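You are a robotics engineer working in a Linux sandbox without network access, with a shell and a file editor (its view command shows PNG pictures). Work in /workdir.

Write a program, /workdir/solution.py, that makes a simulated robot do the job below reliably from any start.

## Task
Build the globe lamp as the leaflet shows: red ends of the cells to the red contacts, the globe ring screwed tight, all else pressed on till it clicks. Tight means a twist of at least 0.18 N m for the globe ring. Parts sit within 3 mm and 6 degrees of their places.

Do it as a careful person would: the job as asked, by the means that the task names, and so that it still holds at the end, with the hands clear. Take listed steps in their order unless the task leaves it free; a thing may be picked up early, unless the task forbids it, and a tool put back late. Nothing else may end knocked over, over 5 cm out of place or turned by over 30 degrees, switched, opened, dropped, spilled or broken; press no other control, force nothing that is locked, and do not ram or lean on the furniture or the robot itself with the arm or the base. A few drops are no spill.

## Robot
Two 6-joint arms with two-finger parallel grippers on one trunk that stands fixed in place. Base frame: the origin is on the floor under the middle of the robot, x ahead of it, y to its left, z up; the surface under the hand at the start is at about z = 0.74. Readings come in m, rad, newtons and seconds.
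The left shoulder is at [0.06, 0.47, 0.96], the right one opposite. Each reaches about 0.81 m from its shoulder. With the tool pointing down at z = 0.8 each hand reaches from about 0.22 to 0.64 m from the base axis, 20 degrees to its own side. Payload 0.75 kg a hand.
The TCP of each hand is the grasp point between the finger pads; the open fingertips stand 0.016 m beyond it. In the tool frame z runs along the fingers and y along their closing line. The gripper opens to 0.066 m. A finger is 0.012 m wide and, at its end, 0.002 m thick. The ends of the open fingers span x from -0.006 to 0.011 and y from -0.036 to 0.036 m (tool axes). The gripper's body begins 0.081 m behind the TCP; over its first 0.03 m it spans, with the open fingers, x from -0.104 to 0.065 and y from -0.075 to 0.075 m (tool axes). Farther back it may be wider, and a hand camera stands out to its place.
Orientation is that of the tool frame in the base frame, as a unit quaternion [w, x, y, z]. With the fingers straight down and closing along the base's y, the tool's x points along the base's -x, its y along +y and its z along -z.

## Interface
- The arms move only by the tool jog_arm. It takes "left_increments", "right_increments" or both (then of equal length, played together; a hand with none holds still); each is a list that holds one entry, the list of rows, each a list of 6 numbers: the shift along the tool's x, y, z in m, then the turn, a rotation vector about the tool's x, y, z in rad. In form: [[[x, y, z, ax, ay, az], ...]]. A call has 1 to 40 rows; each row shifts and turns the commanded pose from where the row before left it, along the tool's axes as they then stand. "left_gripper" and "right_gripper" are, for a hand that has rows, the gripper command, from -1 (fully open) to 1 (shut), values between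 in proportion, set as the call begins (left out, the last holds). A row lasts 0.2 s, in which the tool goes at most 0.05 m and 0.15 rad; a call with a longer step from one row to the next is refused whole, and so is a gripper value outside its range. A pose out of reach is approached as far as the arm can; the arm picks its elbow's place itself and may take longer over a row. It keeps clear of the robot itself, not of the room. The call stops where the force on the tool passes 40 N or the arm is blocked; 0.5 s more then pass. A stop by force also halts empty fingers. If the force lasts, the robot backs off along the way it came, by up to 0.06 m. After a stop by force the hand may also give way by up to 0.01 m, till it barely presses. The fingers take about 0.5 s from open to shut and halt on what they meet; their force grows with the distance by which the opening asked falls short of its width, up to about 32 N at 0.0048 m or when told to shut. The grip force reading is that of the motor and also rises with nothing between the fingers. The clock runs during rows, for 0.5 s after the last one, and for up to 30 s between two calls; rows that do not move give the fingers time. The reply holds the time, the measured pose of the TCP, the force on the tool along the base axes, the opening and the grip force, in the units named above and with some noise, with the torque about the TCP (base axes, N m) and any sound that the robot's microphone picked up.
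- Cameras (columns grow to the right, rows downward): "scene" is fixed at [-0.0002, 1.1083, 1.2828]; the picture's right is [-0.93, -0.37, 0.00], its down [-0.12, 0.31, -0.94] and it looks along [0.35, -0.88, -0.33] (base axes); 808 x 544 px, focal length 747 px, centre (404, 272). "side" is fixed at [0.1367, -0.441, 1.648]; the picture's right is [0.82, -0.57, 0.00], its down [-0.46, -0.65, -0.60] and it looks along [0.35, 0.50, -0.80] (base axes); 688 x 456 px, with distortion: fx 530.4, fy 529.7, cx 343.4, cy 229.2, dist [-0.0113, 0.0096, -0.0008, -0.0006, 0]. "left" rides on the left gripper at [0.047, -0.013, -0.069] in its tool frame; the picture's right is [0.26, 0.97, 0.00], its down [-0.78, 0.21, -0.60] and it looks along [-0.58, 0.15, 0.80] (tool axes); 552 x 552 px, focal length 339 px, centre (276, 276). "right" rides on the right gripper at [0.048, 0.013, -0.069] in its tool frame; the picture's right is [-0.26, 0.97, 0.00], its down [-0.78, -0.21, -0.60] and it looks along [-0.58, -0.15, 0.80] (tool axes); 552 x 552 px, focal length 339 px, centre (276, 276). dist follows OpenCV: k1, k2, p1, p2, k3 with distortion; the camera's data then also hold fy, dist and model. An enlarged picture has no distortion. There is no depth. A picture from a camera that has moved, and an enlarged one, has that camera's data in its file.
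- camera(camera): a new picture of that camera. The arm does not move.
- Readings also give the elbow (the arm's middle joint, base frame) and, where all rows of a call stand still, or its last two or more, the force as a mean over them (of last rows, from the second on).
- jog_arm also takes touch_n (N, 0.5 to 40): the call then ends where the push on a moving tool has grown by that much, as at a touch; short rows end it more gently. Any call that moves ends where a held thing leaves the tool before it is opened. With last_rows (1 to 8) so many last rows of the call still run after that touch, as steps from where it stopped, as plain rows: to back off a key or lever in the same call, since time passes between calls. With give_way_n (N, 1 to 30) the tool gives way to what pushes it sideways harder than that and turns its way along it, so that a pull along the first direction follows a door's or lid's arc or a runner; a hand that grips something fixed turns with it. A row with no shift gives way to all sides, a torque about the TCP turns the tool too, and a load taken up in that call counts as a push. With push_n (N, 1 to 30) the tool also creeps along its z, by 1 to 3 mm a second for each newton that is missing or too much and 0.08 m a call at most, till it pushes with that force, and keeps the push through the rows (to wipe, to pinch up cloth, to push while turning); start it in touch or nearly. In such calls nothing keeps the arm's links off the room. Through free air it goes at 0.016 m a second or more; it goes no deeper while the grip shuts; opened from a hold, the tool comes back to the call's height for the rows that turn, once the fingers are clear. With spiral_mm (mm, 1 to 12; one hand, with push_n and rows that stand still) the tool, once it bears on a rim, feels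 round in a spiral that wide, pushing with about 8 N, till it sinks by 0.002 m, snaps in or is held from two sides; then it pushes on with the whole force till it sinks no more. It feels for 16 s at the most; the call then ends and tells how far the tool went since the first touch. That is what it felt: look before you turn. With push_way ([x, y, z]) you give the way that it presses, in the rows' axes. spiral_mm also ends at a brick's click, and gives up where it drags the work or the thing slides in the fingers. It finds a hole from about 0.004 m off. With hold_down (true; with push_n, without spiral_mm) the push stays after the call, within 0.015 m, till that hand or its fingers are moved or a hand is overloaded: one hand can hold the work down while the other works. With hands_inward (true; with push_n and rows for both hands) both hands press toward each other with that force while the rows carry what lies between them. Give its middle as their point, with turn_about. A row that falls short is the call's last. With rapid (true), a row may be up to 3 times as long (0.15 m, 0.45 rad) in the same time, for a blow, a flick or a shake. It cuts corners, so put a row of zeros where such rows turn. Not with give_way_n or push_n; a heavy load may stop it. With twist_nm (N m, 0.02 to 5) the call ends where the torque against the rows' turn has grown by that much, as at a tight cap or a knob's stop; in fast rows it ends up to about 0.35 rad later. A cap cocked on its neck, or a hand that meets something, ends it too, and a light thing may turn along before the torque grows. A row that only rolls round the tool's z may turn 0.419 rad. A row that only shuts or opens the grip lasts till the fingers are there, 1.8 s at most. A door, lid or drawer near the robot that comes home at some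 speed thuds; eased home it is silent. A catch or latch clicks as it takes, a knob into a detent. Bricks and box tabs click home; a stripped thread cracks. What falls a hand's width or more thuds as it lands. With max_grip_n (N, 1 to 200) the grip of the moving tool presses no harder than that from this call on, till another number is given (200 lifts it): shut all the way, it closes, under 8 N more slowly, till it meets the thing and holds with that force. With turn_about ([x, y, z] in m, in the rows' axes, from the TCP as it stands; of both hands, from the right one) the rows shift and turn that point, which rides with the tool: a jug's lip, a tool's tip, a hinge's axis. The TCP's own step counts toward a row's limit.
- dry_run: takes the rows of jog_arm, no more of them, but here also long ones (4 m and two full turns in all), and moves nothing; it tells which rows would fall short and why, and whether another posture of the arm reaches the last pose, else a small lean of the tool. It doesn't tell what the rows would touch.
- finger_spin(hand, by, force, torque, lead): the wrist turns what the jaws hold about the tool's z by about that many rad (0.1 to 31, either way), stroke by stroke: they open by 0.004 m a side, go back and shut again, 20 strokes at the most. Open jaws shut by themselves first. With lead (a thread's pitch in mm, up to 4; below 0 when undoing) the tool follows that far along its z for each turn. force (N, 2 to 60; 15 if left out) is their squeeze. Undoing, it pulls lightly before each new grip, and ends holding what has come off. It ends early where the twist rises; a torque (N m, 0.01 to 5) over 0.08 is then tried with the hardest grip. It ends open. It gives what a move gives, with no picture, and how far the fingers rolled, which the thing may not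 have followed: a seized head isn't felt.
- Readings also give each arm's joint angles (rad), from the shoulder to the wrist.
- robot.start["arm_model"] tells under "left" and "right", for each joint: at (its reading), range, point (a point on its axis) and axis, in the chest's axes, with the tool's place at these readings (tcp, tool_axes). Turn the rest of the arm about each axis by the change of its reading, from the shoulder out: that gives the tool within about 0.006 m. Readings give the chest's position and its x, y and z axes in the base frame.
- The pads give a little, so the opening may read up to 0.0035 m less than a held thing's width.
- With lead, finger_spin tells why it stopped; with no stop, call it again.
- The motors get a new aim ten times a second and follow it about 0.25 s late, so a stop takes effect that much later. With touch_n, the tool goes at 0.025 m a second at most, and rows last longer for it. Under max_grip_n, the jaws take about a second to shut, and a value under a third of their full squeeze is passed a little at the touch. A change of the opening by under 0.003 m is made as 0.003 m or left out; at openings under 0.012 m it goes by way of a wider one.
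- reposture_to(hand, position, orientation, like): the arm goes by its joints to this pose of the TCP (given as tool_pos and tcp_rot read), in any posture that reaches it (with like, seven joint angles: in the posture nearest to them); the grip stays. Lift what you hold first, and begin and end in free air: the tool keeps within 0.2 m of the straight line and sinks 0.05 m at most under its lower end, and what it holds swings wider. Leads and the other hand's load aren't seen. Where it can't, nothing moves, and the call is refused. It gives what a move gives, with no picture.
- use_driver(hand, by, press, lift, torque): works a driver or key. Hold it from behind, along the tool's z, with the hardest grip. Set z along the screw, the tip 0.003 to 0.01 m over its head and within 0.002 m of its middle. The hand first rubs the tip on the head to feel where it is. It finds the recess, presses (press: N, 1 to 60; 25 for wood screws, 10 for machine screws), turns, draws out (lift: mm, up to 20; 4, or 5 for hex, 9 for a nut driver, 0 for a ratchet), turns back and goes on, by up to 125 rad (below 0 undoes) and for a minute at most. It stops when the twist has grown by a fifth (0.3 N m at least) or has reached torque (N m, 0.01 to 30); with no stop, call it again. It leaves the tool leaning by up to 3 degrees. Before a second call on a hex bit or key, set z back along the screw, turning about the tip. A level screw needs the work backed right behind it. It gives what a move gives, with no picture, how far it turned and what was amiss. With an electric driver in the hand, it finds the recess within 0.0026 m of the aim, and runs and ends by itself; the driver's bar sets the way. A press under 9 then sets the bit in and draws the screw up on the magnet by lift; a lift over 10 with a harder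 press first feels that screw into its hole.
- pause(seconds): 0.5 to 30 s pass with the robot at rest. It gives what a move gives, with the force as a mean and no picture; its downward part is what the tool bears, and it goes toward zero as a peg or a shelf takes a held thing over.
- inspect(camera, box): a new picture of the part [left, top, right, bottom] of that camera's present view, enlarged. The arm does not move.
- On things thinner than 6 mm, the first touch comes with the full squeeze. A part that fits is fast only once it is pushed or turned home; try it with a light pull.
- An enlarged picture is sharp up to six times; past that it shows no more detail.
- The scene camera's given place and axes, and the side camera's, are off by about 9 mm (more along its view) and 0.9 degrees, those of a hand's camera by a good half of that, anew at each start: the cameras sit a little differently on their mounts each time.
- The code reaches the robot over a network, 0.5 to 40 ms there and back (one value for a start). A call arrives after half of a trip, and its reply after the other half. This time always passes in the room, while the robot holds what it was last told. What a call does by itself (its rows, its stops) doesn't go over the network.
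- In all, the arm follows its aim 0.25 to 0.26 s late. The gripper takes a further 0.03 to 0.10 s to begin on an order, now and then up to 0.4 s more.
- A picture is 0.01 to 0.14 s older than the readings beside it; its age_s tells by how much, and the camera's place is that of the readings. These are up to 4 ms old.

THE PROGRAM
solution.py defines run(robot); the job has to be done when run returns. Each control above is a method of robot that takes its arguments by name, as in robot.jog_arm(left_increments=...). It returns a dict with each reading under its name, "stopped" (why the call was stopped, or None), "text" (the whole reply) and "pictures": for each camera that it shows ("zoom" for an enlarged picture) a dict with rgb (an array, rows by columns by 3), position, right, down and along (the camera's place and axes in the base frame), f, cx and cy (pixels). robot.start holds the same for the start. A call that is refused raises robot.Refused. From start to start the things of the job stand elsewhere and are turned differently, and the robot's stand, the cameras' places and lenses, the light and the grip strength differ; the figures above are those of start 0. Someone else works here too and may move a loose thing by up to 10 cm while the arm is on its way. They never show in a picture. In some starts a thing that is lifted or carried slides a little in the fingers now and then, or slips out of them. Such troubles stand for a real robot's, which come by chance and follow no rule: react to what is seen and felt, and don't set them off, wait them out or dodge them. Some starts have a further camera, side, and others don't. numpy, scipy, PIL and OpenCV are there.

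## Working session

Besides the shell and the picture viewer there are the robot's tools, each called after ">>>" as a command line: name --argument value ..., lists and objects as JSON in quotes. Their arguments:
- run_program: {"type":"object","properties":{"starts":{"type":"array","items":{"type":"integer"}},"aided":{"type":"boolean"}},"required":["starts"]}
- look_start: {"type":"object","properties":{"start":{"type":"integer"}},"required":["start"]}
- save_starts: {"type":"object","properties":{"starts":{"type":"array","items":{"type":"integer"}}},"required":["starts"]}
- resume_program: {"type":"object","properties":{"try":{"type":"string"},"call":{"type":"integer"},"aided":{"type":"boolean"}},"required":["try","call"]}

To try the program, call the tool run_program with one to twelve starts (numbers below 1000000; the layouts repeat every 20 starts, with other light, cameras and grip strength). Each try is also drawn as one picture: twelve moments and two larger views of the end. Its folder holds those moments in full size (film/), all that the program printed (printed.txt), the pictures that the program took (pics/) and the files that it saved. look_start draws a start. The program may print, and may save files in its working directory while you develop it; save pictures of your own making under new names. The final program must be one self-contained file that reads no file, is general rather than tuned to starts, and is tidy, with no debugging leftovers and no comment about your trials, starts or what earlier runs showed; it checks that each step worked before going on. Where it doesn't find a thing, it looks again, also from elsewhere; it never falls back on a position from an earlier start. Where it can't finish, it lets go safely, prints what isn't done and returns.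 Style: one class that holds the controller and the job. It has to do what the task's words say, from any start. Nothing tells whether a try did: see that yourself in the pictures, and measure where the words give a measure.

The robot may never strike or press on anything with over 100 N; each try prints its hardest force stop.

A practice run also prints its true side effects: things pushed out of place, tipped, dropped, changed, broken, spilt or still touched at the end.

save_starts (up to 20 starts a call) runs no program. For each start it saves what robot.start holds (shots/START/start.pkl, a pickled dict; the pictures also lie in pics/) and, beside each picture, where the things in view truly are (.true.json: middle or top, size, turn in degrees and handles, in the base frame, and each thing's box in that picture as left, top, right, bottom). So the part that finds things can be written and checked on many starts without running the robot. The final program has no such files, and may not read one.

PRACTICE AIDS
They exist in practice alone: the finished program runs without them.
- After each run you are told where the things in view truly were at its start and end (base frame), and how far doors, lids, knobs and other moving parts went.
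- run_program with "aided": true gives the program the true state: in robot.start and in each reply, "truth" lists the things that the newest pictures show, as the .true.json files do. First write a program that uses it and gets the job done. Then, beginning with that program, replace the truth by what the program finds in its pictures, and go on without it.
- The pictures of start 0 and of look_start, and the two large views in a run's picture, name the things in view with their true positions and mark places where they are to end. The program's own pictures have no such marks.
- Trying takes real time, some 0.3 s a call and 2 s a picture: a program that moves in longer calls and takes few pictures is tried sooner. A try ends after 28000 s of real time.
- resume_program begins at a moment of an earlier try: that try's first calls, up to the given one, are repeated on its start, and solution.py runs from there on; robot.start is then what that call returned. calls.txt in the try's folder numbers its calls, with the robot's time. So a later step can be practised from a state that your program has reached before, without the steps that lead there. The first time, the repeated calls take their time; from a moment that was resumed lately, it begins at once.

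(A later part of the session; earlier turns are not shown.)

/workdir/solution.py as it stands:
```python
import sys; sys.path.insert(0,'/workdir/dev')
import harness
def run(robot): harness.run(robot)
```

```bash
cd /workdir; cp dev/lamp1.py solution.py; wc -l solution.py; python3 -c "import ast;ast.parse(open('solution.py').read())"; grep -n "open(\|pickle\|import " solution.py
```

```text
1937 solution.py
9:from types import SimpleNamespace
11:import cv2
12:import numpy as np
13:from scipy.spatial import ConvexHull
14:from scipy.spatial.transform import Rotation
```

```bash
cd /workdir; sed -n 1,520p solution.py
```

```text
"""Builds the globe lamp with two arms, guided by the hand cameras.

The hands first look over the table. Its grain tells how far the arms really are from their readings, and models of
the parts, fitted to the same pictures, tell where the parts lie. The base is brought within easy reach. Then each
part is picked up, checked in the fingers, let down on its seat, and pressed or screwed home.

The functions do the geometry, the seeing and the planning; LampBuilder holds the controller and the job.
"""
from types import SimpleNamespace

import cv2
import numpy as np
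from scipy.spatial import ConvexHull
from scipy.spatial.transform import Rotation

MM = 0.001
TABLE = 0.74
X, Y, Z = np.eye(3)
JOINTS = [0, 1, 3, 4, 5, 6]  # which of an arm's seven readings belong to joints that move
ARM_LENGTH, ELBOW_OFFSET = 0.606, 0.196
STRETCHED_TORQUES = np.array([9.0, 3.3, 0, 0.5])  # of an outstretched arm's weight, on its second to fifth joint


# ---------------------------------------------------------------- poses

def unit(v):
    return v / (np.linalg.norm(v, axis=-1, keepdims=True) + 1e-12)


def rot(vector):
    return Rotation.from_rotvec(vector).as_matrix()


def rotvec(matrix):
    return Rotation.from_matrix(matrix[:3, :3]).as_rotvec()


def pose(position=(0, 0, 0), turn=(0, 0, 0)):
    """A 4 x 4 pose from a position and a rotation vector or matrix."""
    T = np.eye(4)
    T[:3, 3] = position
    T[:3, :3] = rot(turn) if np.ndim(turn) == 1 else Rotation.from_matrix(turn).as_matrix()
    return T


def inv(T):
    return np.linalg.inv(T)


def apply(T, points):
    return np.asarray(points) @ T[:3, :3].T + T[:3, 3]


def nudged(T, twist):
    """T shifted by twist[:3] and turned about its own origin by twist[3:], in base axes."""
    return pose(T[:3, 3] + twist[:3], rot(twist[3:]) @ T[:3, :3])


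def gap(A, B):
    """The twist that takes B to A."""
    return np.r_[A[:3, 3] - B[:3, 3], rotvec(A[:3, :3] @ B[:3, :3].T)]


def raised(T, height):
    return pose(Z * height) @ T


def lean_of(tools):
    return np.arccos(np.clip(-tools[..., 2, 2], -1, 1))


def lifted(tools, height):
    """Tool poses that are a height higher: back along their fingers, or straight up where those lean far."""
    way, tools = np.where(lean_of(tools)[..., None] > 0.9, -Z, tools[..., :3, 2]), tools.copy()
    tools[..., :3, 3] += way * (height / way[..., 2])[..., None]
    return tools


def heading(T):
    return np.arctan2(T[1, 0], T[0, 0])


def flat(x, y, yaw=0.0, z=TABLE):
    return pose((x, y, z), Z * yaw)


def downward(position, yaw, lean=0.0, towards=0.0):
    """A tool pose whose camera looks along yaw and whose fingers lean towards a direction."""
    leaning = rot(lean * np.array([np.sin(towards), -np.cos(towards), 0]))
    return pose(position, leaning @ rot(Z * yaw) @ np.diag([-1.0, 1, -1]))


def angle_about(axis, a, b):
    return np.arctan2((np.cross(a, b) * axis).sum(-1), (a * b).sum(-1))


def cauchy(error, scale):
    return 1 / (1 + (error / scale) ** 2)


# ---------------------------------------------------------------- arm kinematics
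# An arm's errors: mount shift (3), mount tilt (2), joint offsets (6), sag of four joints (4),
# camera shift (3) and camera turn (3).

ERROR_SPREAD = np.r_[0.004, 0.004, 0.008, [0.008] * 2, [0.012] * 3, [0.06] * 3, [0.003] * 4,
                     [0.006] * 3, [0.007] * 3]


def chain(arm, q):
    """The nominal tool pose at joint angles q, with each joint's axis and a point on it."""
    turns = Rotation.from_rotvec(arm.axes * (q - arm.at)[:, None]).as_matrix()
    R, t = np.eye(3), np.zeros(3)
    axes, points = np.empty((6, 3)), np.empty((6, 3))
    for i in range(6):
        axes[i], points[i] = R @ arm.axes[i], R @ arm.points[i] + t
        R = R @ turns[i]
        t = points[i] - R @ arm.points[i]
    T = np.eye(4)
    T[:3, :3], T[:3, 3] = R, t
    return T @ arm.tool_at, axes, points


def twists(axes, points, at):
    """How a frame at the given place moves for a turn about each axis (one column each)."""
    return np.vstack([np.cross(axes, at - points).T, axes.T])


def weight_torques(T, axes, points):
    """Rough torques of the arm's own weight on its second to fifth joint."""
    masses = np.array([(points[1] + points[2]) / 2, (points[2] + points[4]) / 2, (points[4] + T[:3, 3]) / 2])
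    levers = [(masses[first:] - points[j]).sum(0) for j, first in ((1, 0), (2, 1), (3, 2), (4, 2))]
    return (axes[1:5] * np.cross(levers, -7.5 * Z)).sum(1)


def true_chain(arm, q):
    """As chain, but where the arm really is when its joints read q."""
    e = arm.errors
    sag = np.r_[0, e[11:15] * weight_torques(*chain(arm, q)), 0]
    T, axes, points = chain(arm, q + e[5:11] + sag)
    mount = pose(arm.shoulder + e[:3], np.r_[e[3:5], 0]) @ pose(-arm.shoulder)
    return mount @ T, axes @ mount[:3, :3].T, apply(mount, points)


def camera_mount(arm):
    return nudged(arm.mount, arm.errors[15:])


def camera_model(arm, q):
    """The hand camera's true pose at q and its derivative by the arm's errors."""
    T, axes, points = true_chain(arm, q)
    C = T @ camera_mount(arm)
    joints = twists(axes, points, C[:3, 3])
    return C, np.hstack([np.eye(6, 3), twists(np.eye(2, 3), arm.shoulder, C[:3, 3]), joints,
                         joints[:, 1:5] * weight_torques(T, axes, points), np.kron(np.eye(2), T[:3, :3])])


def solve_joints(arm, T, q, model=true_chain):
    """Joint angles near q that put the tool at T, or None."""
    q = np.array(q, float)
    for _ in range(40):
        now, axes, points = model(arm, q)
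        error = gap(T, now)
        if np.abs(error).max() < 2e-6:
            return q
        J = twists(axes, points, now[:3, 3])
        step = np.linalg.solve(J.T @ J + 1e-7 * np.eye(6), J.T @ error)
        q += step / max(1, np.abs(step).max() / 0.4)
    return None


def postures(arm, tools):
    """The elbow-up joint angles for a stack of tool poses, and each wrist's distance from the shoulder."""
    e = arm.errors
    mount = rot(np.r_[e[3:5], 0])
    closing, along = tools[..., :3, 1] @ mount, tools[..., :3, 2] @ mount
    wrist = (tools[..., :3, 3] - arm.shoulder - e[:3]) @ mount - arm.hand_length * along
    reach, out = np.linalg.norm(wrist, axis=-1), unit(wrist * (1, 1, 0))
    half_bend = np.arccos(np.minimum(reach / ARM_LENGTH, 1))
    slope = np.arccos(wrist[..., 2] / reach) + half_bend
    forearm = np.sin(slope)[..., None] * out + np.cos(slope)[..., None] * Z
    hinge = unit(np.cross(forearm, along))
    q = np.stack([-arm.side * np.arctan2(out[..., 1], out[..., 0]), slope - 2 * half_bend - ELBOW_OFFSET,
                  2 * half_bend + ELBOW_OFFSET, arm.side * angle_about(-forearm, np.cross(Z, out), hinge),
                  angle_about(hinge, forearm, along), arm.side * angle_about(-along, hinge, closing)], -1)
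    return q - e[5:11] - np.r_[0, e[11:15] * STRETCHED_TORQUES, 0], reach


def joint_limits(arm):
    """The joints' ranges, short of their stops and of the postures in which two of them line up."""
    return (np.maximum(arm.range[:, 0] + 0.02, (-2, -2, 0.4, -1.7, 0.16, -4)),
            np.minimum(arm.range[:, 1] - 0.02, (2, 2, 2.8, 1.7, 4, 4)))


def joints_for(arm, T):
    """The joint angles that put the tool at T, or near it where it is out of reach."""
    q, _ = postures(arm, T)
    limited = np.clip(q, *joint_limits(arm))
    limited[1] -= (limited[2] - q[2]) / 2
    exact = solve_joints(arm, T, q) if (limited == q).all() else None
    return np.clip(limited, *joint_limits(arm)) if exact is None else exact


def line(arm, q, T, step):
    """Joint angles that take the tool along a straight line to T, easing in and out."""
    start, goal, path = true_chain(arm, q)[0], joints_for(arm, T), []
    shift = (true_chain(arm, goal)[0] - start)[:3, 3]
    count = max(np.linalg.norm(shift) / step, np.abs(goal - q).max() / (3.5 * step))
    for t in np.linspace(0, 1, int(1.3 * count) + 3)[1:]:
        t = 0.6 * t * t * (3 - 2 * t) + 0.4 * t
        guess = q + t * (goal - q)
        point = solve_joints(arm, pose(start[:3, 3] + t * shift, true_chain(arm, guess)[0][:3, :3]), guess)
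        path.append(guess if point is None or np.abs(point - guess).max() > 0.8 else point)
    return path


# ---------------------------------------------------------------- pictures
# A view holds a picture (rgb), its intrinsics (K), its camera pose (C), its arm and that arm's joints.

MAP_CORNER, MAP_STEP, MAP_SHAPE = np.array([0.1, -0.75]), 1.0 * MM, (800, 1500)


def project(view, points):
    """Pixels and depths of points of the base frame."""
    local = (np.asarray(points) - view.C[:3, 3]) @ view.C[:3, :3]
    depth = local[..., 2]
    return local[..., :2] / np.maximum(depth, 1e-3)[..., None] * view.K[0, 0] + view.K[:2, 2], depth


def rays(view, pixels):
    local = (np.asarray(pixels, float) - view.K[:2, 2]) / view.K[0, 0]
    return local @ view.C[:3, :2].T + view.C[:3, 2]


def on_plane(view, pixels, z=TABLE):
    d = rays(view, pixels)
    return view.C[:3, 3] + d * (z - view.C[2, 3]) / d[..., 2:]


def map_points(step=1, z=TABLE):
    rows, cols = np.mgrid[:MAP_SHAPE[0]:step, :MAP_SHAPE[1]:step] * MAP_STEP
    return np.dstack([rows + MAP_CORNER[0], cols + MAP_CORNER[1], np.full(rows.shape, z)])


def map_to_picture(view, z=TABLE, step=1):
    """The homography from a map of the plane at height z (rows along x) to a view's picture."""
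    x, y, height = np.r_[MAP_CORNER, z] - view.C[:3, 3]
    s = MAP_STEP * step
    return view.K @ view.C[:3, :3].T @ np.array([[0, s, x], [s, 0, y], [0, 0, height]])


def to_map(view, image, z=TABLE, step=1):
    """An image of the view's size as seen from straight above on the plane at height z."""
    H = map_to_picture(view, z, step)
    rows, cols = MAP_SHAPE[0] // step, MAP_SHAPE[1] // step
    out = cv2.warpPerspective(image, H, (cols, rows), flags=cv2.INTER_LINEAR | cv2.WARP_INVERSE_MAP)
    depth = np.float32(H[2, 0] * np.arange(cols)) + np.float32(H[2, 1] * np.arange(rows) + H[2, 2])[:, None]
    return cv2.copyTo(out, (depth > 0.02).view(np.uint8))


def steep(view, limit):
    """Which pixels look down within a limit (the cosine to the vertical)."""
    rows, cols = np.indices(view.rgb.shape[:2])
    return unit(rays(view, np.dstack([cols, rows])))[..., 2] < -limit


def table_colour(views):
    """The commonest lit colour straight under the cameras."""
    seen = np.vstack([v.rgb[:140:4, ::4].reshape(-1, 3) for v in views]).astype(float)
    return np.median(seen[seen.max(1) > 60], axis=0)


def table_mask(view, colour):
    ratio = np.log((cv2.GaussianBlur(view.rgb, (0, 0), 1.5) + 4.0) / (colour + 4))
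    like = (np.ptp(ratio, axis=2) < 0.3) & (np.abs(ratio.mean(2)) < 0.8)
    closed = cv2.morphologyEx(like.astype(np.uint8), cv2.MORPH_CLOSE, np.ones((9, 9), np.uint8))
    return cv2.erode(closed, np.ones((7, 7), np.uint8)) & steep(view, 0.43)


def grain(view, mask):
    """The table's grain on the map, and where it is valid."""
    valid = (to_map(view, mask.astype(np.float32)) > 0.99).astype(np.float32)
    grey = to_map(view, np.log(cv2.GaussianBlur(view.rgb.sum(2, dtype=np.float32), (0, 0), 0.7) + 30)) * valid
    fine, coarse = (cv2.GaussianBlur(grey, (0, 0), s) / (cv2.GaussianBlur(valid, (0, 0), s) + 1e-6) for s in (0.9, 8))
    return np.clip(128 + 950 * (fine - coarse) * valid, 0, 255).astype(np.uint8), valid.astype(np.uint8)


def map_pixels(view, spots):
    return cv2.perspectiveTransform(np.asarray(spots, float)[None], map_to_picture(view))[0]


def rough_matches(views, grains):
    """Pixel pairs of the same spots of the table, for camera poses that are still degrees off."""
    sift, matcher, found, pairs = cv2.SIFT_create(1200, contrastThreshold=0.02), cv2.BFMatcher(), [], []
    for image, valid in grains:
        keys = {k.pt: cv2.KeyPoint(*k.pt, k.size, 0, k.response, k.octave)
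                for k in sift.detect(image, cv2.erode(valid, np.ones((11, 11), np.uint8)))}
        keys, descriptors = sift.compute(image, list(keys.values()))
        found.append((np.array([k.pt for k in keys]), descriptors))
    for i, (a, first) in enumerate(found):
        for j, (b, second) in enumerate(found[:i]):
            if min(len(a), len(b)) < 20:
                continue
            good = np.array([(m.queryIdx, m.trainIdx) for m, other in matcher.knnMatch(first, second, 2)
                             if m.distance < 0.8 * other.distance
                             and np.abs(a[m.queryIdx] - b[m.trainIdx]).max() * MAP_STEP < 0.1])
            if len(good) >= 12:
                _, agree = cv2.findHomography(a[good[:, 0]], b[good[:, 1]], cv2.RANSAC, 1.5)
                good = good[agree[:, 0] > 0]
            if len(good) >= 12:
                pairs.append((i, j, map_pixels(views[i], a[good[:, 0]]), map_pixels(views[j], b[good[:, 1]])))
    return pairs


def fine_matches(views, grains):
    """Many exact pixel pairs, for camera poses that are nearly right."""
    inner = [cv2.erode(valid, np.ones((31, 31), np.uint8))[::16, ::16] > 0 for _, valid in grains]
    pairs = []
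    for i in range(len(views)):
        for j in range(i):
            a = np.argwhere(inner[i] & inner[j])[:, ::-1].astype(np.float32) * 16
            if len(a) < 6:
                continue
            b, ok, error = cv2.calcOpticalFlowPyrLK(grains[i][0], grains[j][0], a, None, winSize=(29, 29), maxLevel=0)
            good = (ok[:, 0] > 0) & (np.abs(a - b).max(1) < 4) & (error[:, 0] <= np.percentile(error, 85))
            if good.sum() >= 5:
                pairs.append((i, j, map_pixels(views[i], a[good]), map_pixels(views[j], b[good])))
    return pairs


def ground_shift(view, pixels):
    """Where pixels lie on the table, and how that moves with the camera."""
    points = on_plane(view, pixels)
    d = points - view.C[:3, 3]
    slide = np.concatenate([np.broadcast_to(np.eye(2), (len(d), 2, 2)), -d[:, :2, None] / d[:, 2:, None]], 2)
    return points[:, :2], np.concatenate([slide, np.cross(d[:, None], slide)], 2)


def adjust(arms, views, pairs, scales):
    """Finds the arms' errors and the views' poses that make the matches agree; gives the median miss."""
    count, size = 6 * len(views), len(ERROR_SPREAD)
    own = {arm.name: count + size * k + np.arange(size) for k, arm in enumerate(arms)}
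    stray = 1 / np.repeat([0.3 * MM, 0.0012], 3)
    misses = [np.array([np.inf])]
    for scale in scales:
        H, g, misses = np.zeros((count + size * len(arms),) * 2), np.zeros(count + size * len(arms)), misses[:1]

        def add(index, J, residual):
            H[np.ix_(index, index)] += J.T @ J
            g[index] += J.T @ residual

        for i, j, a, b in pairs:
            (first, Ja), (second, Jb) = ground_shift(views[i], a), ground_shift(views[j], b)
            residual, J = first - second, np.concatenate([Ja, -Jb], 2)
            heights = views[i].C[2, 3] + views[j].C[2, 3] - 2 * TABLE
            J[:, :, [2, 8]] -= residual[:, :, None] / heights
            misses.append(np.linalg.norm(residual, axis=1))
            spread = scale * heights / 0.5
            weight = np.sqrt(cauchy(misses[-1], spread)) / (2 * spread)
            add(np.r_[6 * i:6 * i + 6, 6 * j:6 * j + 6], (J * weight[:, None, None]).reshape(-1, 12),
                (residual * weight[:, None]).ravel())
        for i, view in enumerate(views):
            C, J = camera_model(view.arm, view.q)
            add(np.r_[6 * i:6 * i + 6, own[view.arm.name]], np.hstack([np.eye(6), -J]) * stray[:, None],
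                gap(view.C, C) * stray)
        for arm in arms:
            add(own[arm.name], np.diag(1 / ERROR_SPREAD), arm.errors / ERROR_SPREAD)
        step = -np.linalg.solve(H, g)
        for i, view in enumerate(views):
            view.C = nudged(view.C, step[6 * i:6 * i + 6])
        for arm in arms:
            arm.errors = arm.errors + step[own[arm.name]]
    return np.median(np.concatenate(misses))


def calibrate(arms, views):
    """Learns the arms' errors from the table's grain; gives the median miss of the matches."""
    colour = table_colour(views)
    masks = [table_mask(view, colour) for view in views]
    for matches, scales in ((rough_matches, np.geomspace(30, 0.6, 10)), (fine_matches, np.geomspace(1, 0.35, 5))):
        pairs = matches(views, [grain(view, mask) for view, mask in zip(views, masks)])
        miss = adjust(arms, views, pairs, scales * MM)
    return miss


# ---------------------------------------------------------------- shapes (sizes in mm)

WOOD, YELLOW, BLACK, WHITE, BLUE, RED, GREEN, PALE_WOOD, STEEL, DARK = range(10)
PALETTE = np.array([(115, 70, 45), (185, 135, 10), (36, 33, 31), (165, 160, 162), (35, 75, 130), (145, 20, 25),
                    (30, 72, 30), (140, 90, 52), (80, 72, 65), (24, 22, 22)], np.float32)


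def lathe(profile, sides=40):
    """A solid of revolution about z; profile rows (radius, z, colour) run anticlockwise round its section."""
    profile = np.array(profile, float)
    angle = np.arange(sides) * 2 * np.pi / sides
    points = np.dstack([np.outer(profile[:, 0], np.cos(angle)), np.outer(profile[:, 0], np.sin(angle)),
                        np.outer(profile[:, 1], np.ones(sides))]).reshape(-1, 3)
    a = np.arange(len(points))
    b = a - a % sides + (a + 1) % sides
    c, d = (a + sides) % len(points), (b + sides) % len(points)
    return points, np.vstack([np.c_[a, b, d], np.c_[a, d, c]]), np.tile(np.repeat(profile[:, 2], sides), 2)


def hull(points, colour):
    solid = ConvexHull(points)
    faces, corners = solid.simplices.copy(), solid.points[solid.simplices]
    normals = np.cross(corners[:, 1] - corners[:, 0], corners[:, 2] - corners[:, 0])
    inward = (normals * solid.equations[:, :3]).sum(1) < 0
    faces[inward] = faces[inward, ::-1]
    return solid.points, faces, np.full(len(faces), colour)


def block(centre, size, colour, radius=0.0):
    """A box whose edges are rounded by the radius."""
    signs = np.array([(x, y, z) for x in (-1, 1) for y in (-1, 1) for z in (-1, 1)])
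    bulge = unit(np.abs(signs[1:] + 1)) * radius if radius else np.zeros((1, 3))
    return hull((signs[:, None] * (np.array(size) / 2 - radius + bulge)).reshape(-1, 3) + centre, colour)


def moved(solid, T):
    return (apply(T, solid[0]),) + solid[1:]


def shape(*solids):
    """A mesh in metres, with each edge's two ends and two faces."""
    offsets = np.cumsum([0] + [len(solid[0]) for solid in solids])
    points = np.vstack([solid[0] for solid in solids]) * MM
    faces = np.vstack([solid[1] + offset for solid, offset in zip(solids, offsets)])
    ends = np.sort(np.dstack([faces, np.roll(faces, 1, 1)]).reshape(-1, 2), axis=1)
    order = np.lexsort(ends.T).reshape(-1, 2)
    return SimpleNamespace(points=points, faces=faces, colours=np.concatenate([s[2] for s in solids]).astype(int),
                           ends=ends[order[:, 0]], sides=order // 3)


def joined(first, second, T):
    """One shape made of two, the second at pose T in the first one's frame."""
    return shape((first.points / MM, first.faces, first.colours),
                 (apply(T, second.points) / MM, second.faces, second.colours))


def faces_of(mesh, T):
    """The corners of a shape's faces at pose T, and their normals, each as long as twice its face's area."""
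    corners = apply(T, mesh.points)[mesh.faces]
    return corners, np.cross(corners[:, 1] - corners[:, 0], corners[:, 2] - corners[:, 0])


def finger_solids(side):
    blade = [(-2, 0, 15.6), (9, 0, 15.6), (-2, 2.2, 15.6), (9, 2.2, 15.6), (-17, 4, -27), (-17, 14, -27),
             (21, 5, -39), (22.5, 25, -39)]
    root = [(-17, 4, -27), (-17, 14, -27), (-37, 9, -81), (-37, 42, -81), (21, 5, -37), (22, 30, -37),
            (28, 5, -46), (28, 42, -46), (32, 9, -81), (32, 42, -81)]
    return [hull(np.array(points) * (1, side, 1), DARK) for points in (blade, root)]


FINGERS = {side: shape(*finger_solids(side)) for side in (1, -1)}


# ---------------------------------------------------------------- fitting shapes to pictures
# A scene is a list of (shape, pose).

def tones(rgb):
    """Two colour ratios and a brightness, on a log scale."""
    r, g, b = np.moveaxis(np.log(np.asarray(rgb, np.float32) + 14), -1, 0)
    return np.stack([r - g, 0.7 * (g - b), 0.2 * (r + g + b)], -1)


def tints(rgb):
    """Two colour differences and a brightness; unlike the tones, they leave blurred edges in place."""
    return np.asarray(rgb, np.float32) @ np.float32([(1, 0, 0.2), (-1, 0.7, 0.2), (0, -0.7, 0.2)])


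TONES = tones(PALETTE)


def fingers_of(view):
    tool = view.C @ inv(camera_mount(view.arm))
    return [(FINGERS[side], tool @ pose(Y * side * view.opening / 2)) for side in (1, -1)]


def drawn(view, mesh, T):
    """A shape's pixels and depths, and which of its faces look at the camera."""
    pixels, depth = project(view, apply(T, mesh.points))
    a, b, c = pixels[mesh.faces].transpose(1, 0, 2)
    area = (b - a)[:, 0] * (c - a)[:, 1] - (b - a)[:, 1] * (c - a)[:, 0]
    return pixels, depth, area < -1e-6


def silhouette(view, scene):
    mask = np.zeros(view.rgb.shape[:2], np.uint8)
    for mesh, T in scene:
        pixels, depth, front = drawn(view, mesh, T)
        for face in mesh.faces[front & (depth[mesh.faces].max(1) > 0.002)]:
            cv2.fillConvexPoly(mask, np.round(pixels[face]).astype(np.int32), 1)
    return mask


def clear_of(view, scene):
    return cv2.dilate(silhouette(view, scene), np.ones((9, 9), np.uint8)) == 0


def first_hits(view, scene, spots):
    """The colour and depth that the scene shows at each pixel; the table lies behind it all."""
    colours, nearness = np.full(len(spots), WOOD), np.full(len(spots), 1e-3)
    spots = np.c_[spots, np.ones(len(spots))]
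    for mesh, T in scene:
        pixels, depth, front = drawn(view, mesh, T)
        corners = pixels[mesh.faces]
        front &= (depth[mesh.faces].min(1) > 0.002) & (corners.max(1) > spots[:, :2].min(0)).all(1)
        front &= (corners.min(1) < spots[:, :2].max(0)).all(1)
        if front.any():
            share = spots @ inv(np.dstack([corners[front], np.ones((front.sum(), 3))]))
            near = (share / depth[mesh.faces[front]][:, None]).sum(2) * (share.min(2) > -1e-6)
            closer = near.max(0) > nearness
            colours[closer] = mesh.colours[front][near.argmax(0)][closer]
            nearness = np.maximum(nearness, near.max(0))
    return colours, 1 / nearness


def mirroring(view, mesh, T):
    """Which faces of a shape are wide, black and seen at such a slant that they mirror the table."""
```

>>> run_program --starts '[116,117,118,119,120,121]' --aided false

```text
start 116: the program ran to its end; ended at 791 s after 449 calls; force stops 0; side effects: none; picture: runs/044_start116/film.png
truly, at the start (base frame, m): lamp base middle [0.474, 0.028, 0.761], turned 11.0 degrees; lamp globe middle [0.567, 0.374, 0.78], turned -60.0 degrees; lamp cell middle [0.484, -0.115, 0.757], turned -63.0 degrees; lamp cell middle [0.524, -0.096, 0.757], turned -63.0 degrees; cell cover middle [0.491, -0.235, 0.759], turned -152.0 degrees; light stick middle [0.619, 0.083, 0.753], turned 58.0 degrees; globe ring middle [0.406, 0.331, 0.749], turned 50.0 degrees; lamp hat middle [0.592, 0.258, 0.756], turned -116.0 degrees; cell rest middle [0.502, -0.106, 0.746], turned -63.0 degrees; wooden ring middle [0.409, 0.235, 0.745], turned -84.0 degrees
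truly, at the end (base frame, m): lamp base middle [0.304, 0.009, 0.761], turned -86.0 degrees; lamp globe middle [0.302, 0.059, 0.817], turned -109.0 degrees; lamp cell middle [0.324, -0.027, 0.776], turned -86.0 degrees; lamp cell middle [0.29, -0.03, 0.776], turned -86.0 degrees; cell cover middle [0.307, -0.028, 0.784], turned -86.0 degrees; light stick middle [0.301, 0.059, 0.791], turned 87.0 degrees; globe ring middle [0.301, 0.059, 0.779], turned 30.0 degrees; lamp hat middle [0.302, 0.059, 0.865], turned -79.0 degrees; wooden ring middle [0.409, 0.235, 0.745], turned -84.0 degrees
The lamp is built.

start 117: the program ran to its end; ended at 862 s after 455 calls; force stops 0; side effects: none; picture: runs/044_start117/film.png
truly, at the start (base frame, m): lamp base middle [0.413, 0.118, 0.761], turned -172.0 degrees; lamp globe middle [0.589, 0.261, 0.78], turned 176.0 degrees; lamp cell middle [0.514, -0.073, 0.757], turned -65.0 degrees; lamp cell middle [0.553, -0.054, 0.757], turned -65.0 degrees; cell cover middle [0.382, -0.042, 0.759], turned -17.0 degrees; light stick middle [0.499, 0.51, 0.753], turned 112.0 degrees; globe ring middle [0.509, 0.329, 0.749], turned 12.0 degrees; lamp hat middle [0.384, 0.458, 0.756], turned 91.0 degrees; wooden ring middle [0.429, 0.31, 0.745], turned -79.0 degrees; cell rest middle [0.532, -0.064, 0.746], turned -65.0 degrees
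truly, at the end (base frame, m): lamp base middle [0.311, 0.057, 0.761], turned -118.0 degrees; lamp globe middle [0.336, 0.101, 0.817], turned 140.0 degrees; lamp cell middle [0.309, 0.016, 0.777], turned -119.0 degrees; lamp cell middle [0.279, 0.032, 0.776], turned -118.0 degrees; cell cover middle [0.294, 0.024, 0.784], turned 62.0 degrees; light stick middle [0.336, 0.101, 0.79], turned 36.0 degrees; globe ring middle [0.336, 0.101, 0.779], turned -39.0 degrees; lamp hat middle [0.336, 0.101, 0.865], turned 61.0 degrees; wooden ring middle [0.429, 0.31, 0.745], turned -79.0 degrees
Trouble: the base slipped out of the fingers
The lamp is built.

start 118: the program ran to its end; ended at 834 s after 434 calls; force stops 0; side effects: none; picture: runs/044_start118/film.png
truly, at the start (base frame, m): lamp base middle [0.584, 0.096, 0.761], turned -64.0 degrees; lamp globe middle [0.652, 0.322, 0.78], turned -44.0 degrees; lamp cell middle [0.389, -0.103, 0.757], turned -90.0 degrees; lamp cell middle [0.433, -0.104, 0.757], turned -90.0 degrees; cell cover middle [0.598, -0.218, 0.759], turned -94.0 degrees; light stick middle [0.456, 0.063, 0.753], turned -38.0 degrees; globe ring middle [0.547, 0.315, 0.749], turned 179.0 degrees; lamp hat middle [0.291, 0.038, 0.756], turned -101.0 degrees; cell rest middle [0.409, -0.104, 0.746], turned -90.0 degrees; wooden ring middle [0.463, 0.181, 0.745], turned -88.0 degrees
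truly, at the end (base frame, m): lamp base middle [0.285, -0.122, 0.761], turned -88.0 degrees; lamp globe middle [0.284, -0.072, 0.817], turned -101.0 degrees; lamp cell middle [0.304, -0.16, 0.777], turned -88.0 degrees; lamp cell middle [0.27, -0.161, 0.776], turned -88.0 degrees; cell cover middle [0.287, -0.16, 0.784], turned 92.0 degrees; light stick middle [0.284, -0.073, 0.79], turned -35.0 degrees; globe ring middle [0.284, -0.072, 0.779], turned 101.0 degrees; lamp hat middle [0.284, -0.072, 0.865], turned -87.0 degrees
The lamp is built.

start 119: the program ran to its end; ended at 857 s after 480 calls; force stops 0; side effects: none; picture: runs/044_start119/film.png
truly, at the start (base frame, m): lamp base middle [0.491, 0.085, 0.761], turned 108.0 degrees; lamp globe middle [0.598, 0.301, 0.78], turned -103.0 degrees; lamp cell middle [0.41, -0.136, 0.757], turned -69.0 degrees; lamp cell middle [0.451, -0.12, 0.757], turned -69.0 degrees; cell cover middle [0.606, -0.155, 0.759], turned -43.0 degrees; light stick middle [0.49, 0.282, 0.753], turned 13.0 degrees; globe ring middle [0.601, 0.149, 0.749], turned -158.0 degrees; lamp hat middle [0.503, 0.353, 0.756], turned -104.0 degrees; cell rest middle [0.429, -0.129, 0.746], turned -69.0 degrees; wooden ring middle [0.409, 0.246, 0.745], turned -84.0 degrees
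truly, at the end (base frame, m): lamp base middle [0.313, 0.033, 0.761], turned -88.0 degrees; lamp globe middle [0.312, 0.083, 0.817], turned -144.0 degrees; lamp cell middle [0.332, -0.004, 0.776], turned -88.0 degrees; lamp cell middle [0.298, -0.005, 0.776], turned -88.0 degrees; cell cover middle [0.315, -0.005, 0.784], turned -88.0 degrees; light stick middle [0.312, 0.083, 0.791], turned 53.0 degrees; globe ring middle [0.312, 0.083, 0.779], turned 179.0 degrees; lamp hat middle [0.312, 0.083, 0.865], turned -89.0 degrees; wooden ring middle [0.409, 0.246, 0.745], turned -84.0 degrees
The lamp is built.

start 120: the program ran to its end; ended at 943 s after 496 calls; force stops 0; side effects: none; picture: runs/044_start120/film.png
truly, at the start (base frame, m): lamp base middle [0.522, 0.026, 0.761], turned 120.0 degrees; lamp globe middle [0.333, 0.102, 0.78], turned 28.0 degrees; lamp cell middle [0.356, -0.094, 0.757], turned -74.0 degrees; lamp cell middle [0.398, -0.082, 0.757], turned -74.0 degrees; cell cover middle [0.541, -0.275, 0.759], turned -54.0 degrees; light stick middle [0.528, 0.172, 0.757], turned -134.0 degrees; globe ring middle [0.623, 0.279, 0.749], turned 17.0 degrees; lamp hat middle [0.369, 0.275, 0.756], turned -161.0 degrees; cell rest middle [0.375, -0.089, 0.746], turned -74.0 degrees; wooden ring middle [0.524, 0.207, 0.745], turned -80.0 degrees
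truly, at the end (base frame, m): lamp base middle [0.358, -0.23, 0.761], turned -179.0 degrees; lamp globe middle [0.408, -0.229, 0.817], turned -24.0 degrees; lamp cell middle [0.32, -0.248, 0.776], turned -180.0 degrees; lamp cell middle [0.32, -0.214, 0.776], turned -179.0 degrees; cell cover middle [0.32, -0.231, 0.784], turned 0.0 degrees; light stick middle [0.408, -0.23, 0.79], turned -32.0 degrees; globe ring middle [0.408, -0.23, 0.779], turned -112.0 degrees; lamp hat middle [0.408, -0.229, 0.865], turned -179.0 degrees
Trouble: the base slipped out of the fingers
The lamp is built.

start 121: the program ran to its end; ended at 849 s after 452 calls; force stops 0; side effects: none; picture: runs/044_start121/film.png
truly, at the start (base frame, m): lamp base middle [0.626, 0.116, 0.761], turned -89.0 degrees; lamp globe middle [0.503, -0.109, 0.78], turned 82.0 degrees; lamp cell middle [0.362, -0.021, 0.757], turned -139.0 degrees; lamp cell middle [0.391, -0.054, 0.757], turned -139.0 degrees; cell cover middle [0.481, -0.234, 0.759], turned 122.0 degrees; light stick middle [0.434, 0.313, 0.753], turned 106.0 degrees; globe ring middle [0.697, 0.267, 0.749], turned 168.0 degrees; lamp hat middle [0.437, 0.184, 0.756], turned 6.0 degrees; cell rest middle [0.375, -0.036, 0.746], turned -139.0 degrees; wooden ring middle [0.544, 0.245, 0.745], turned -103.0 degrees
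truly, at the end (base frame, m): lamp base middle [0.336, 0.083, 0.761], turned -147.0 degrees; lamp globe middle [0.378, 0.109, 0.817], turned 87.0 degrees; lamp cell middle [0.295, 0.076, 0.776], turned -146.0 degrees; lamp cell middle [0.313, 0.047, 0.776], turned -148.0 degrees; cell cover middle [0.304, 0.062, 0.784], turned -148.0 degrees; light stick middle [0.378, 0.109, 0.791], turned 70.0 degrees; globe ring middle [0.378, 0.109, 0.779], turned 161.0 degrees; lamp hat middle [0.378, 0.109, 0.865], turned 33.0 degrees
The lamp is built.
```

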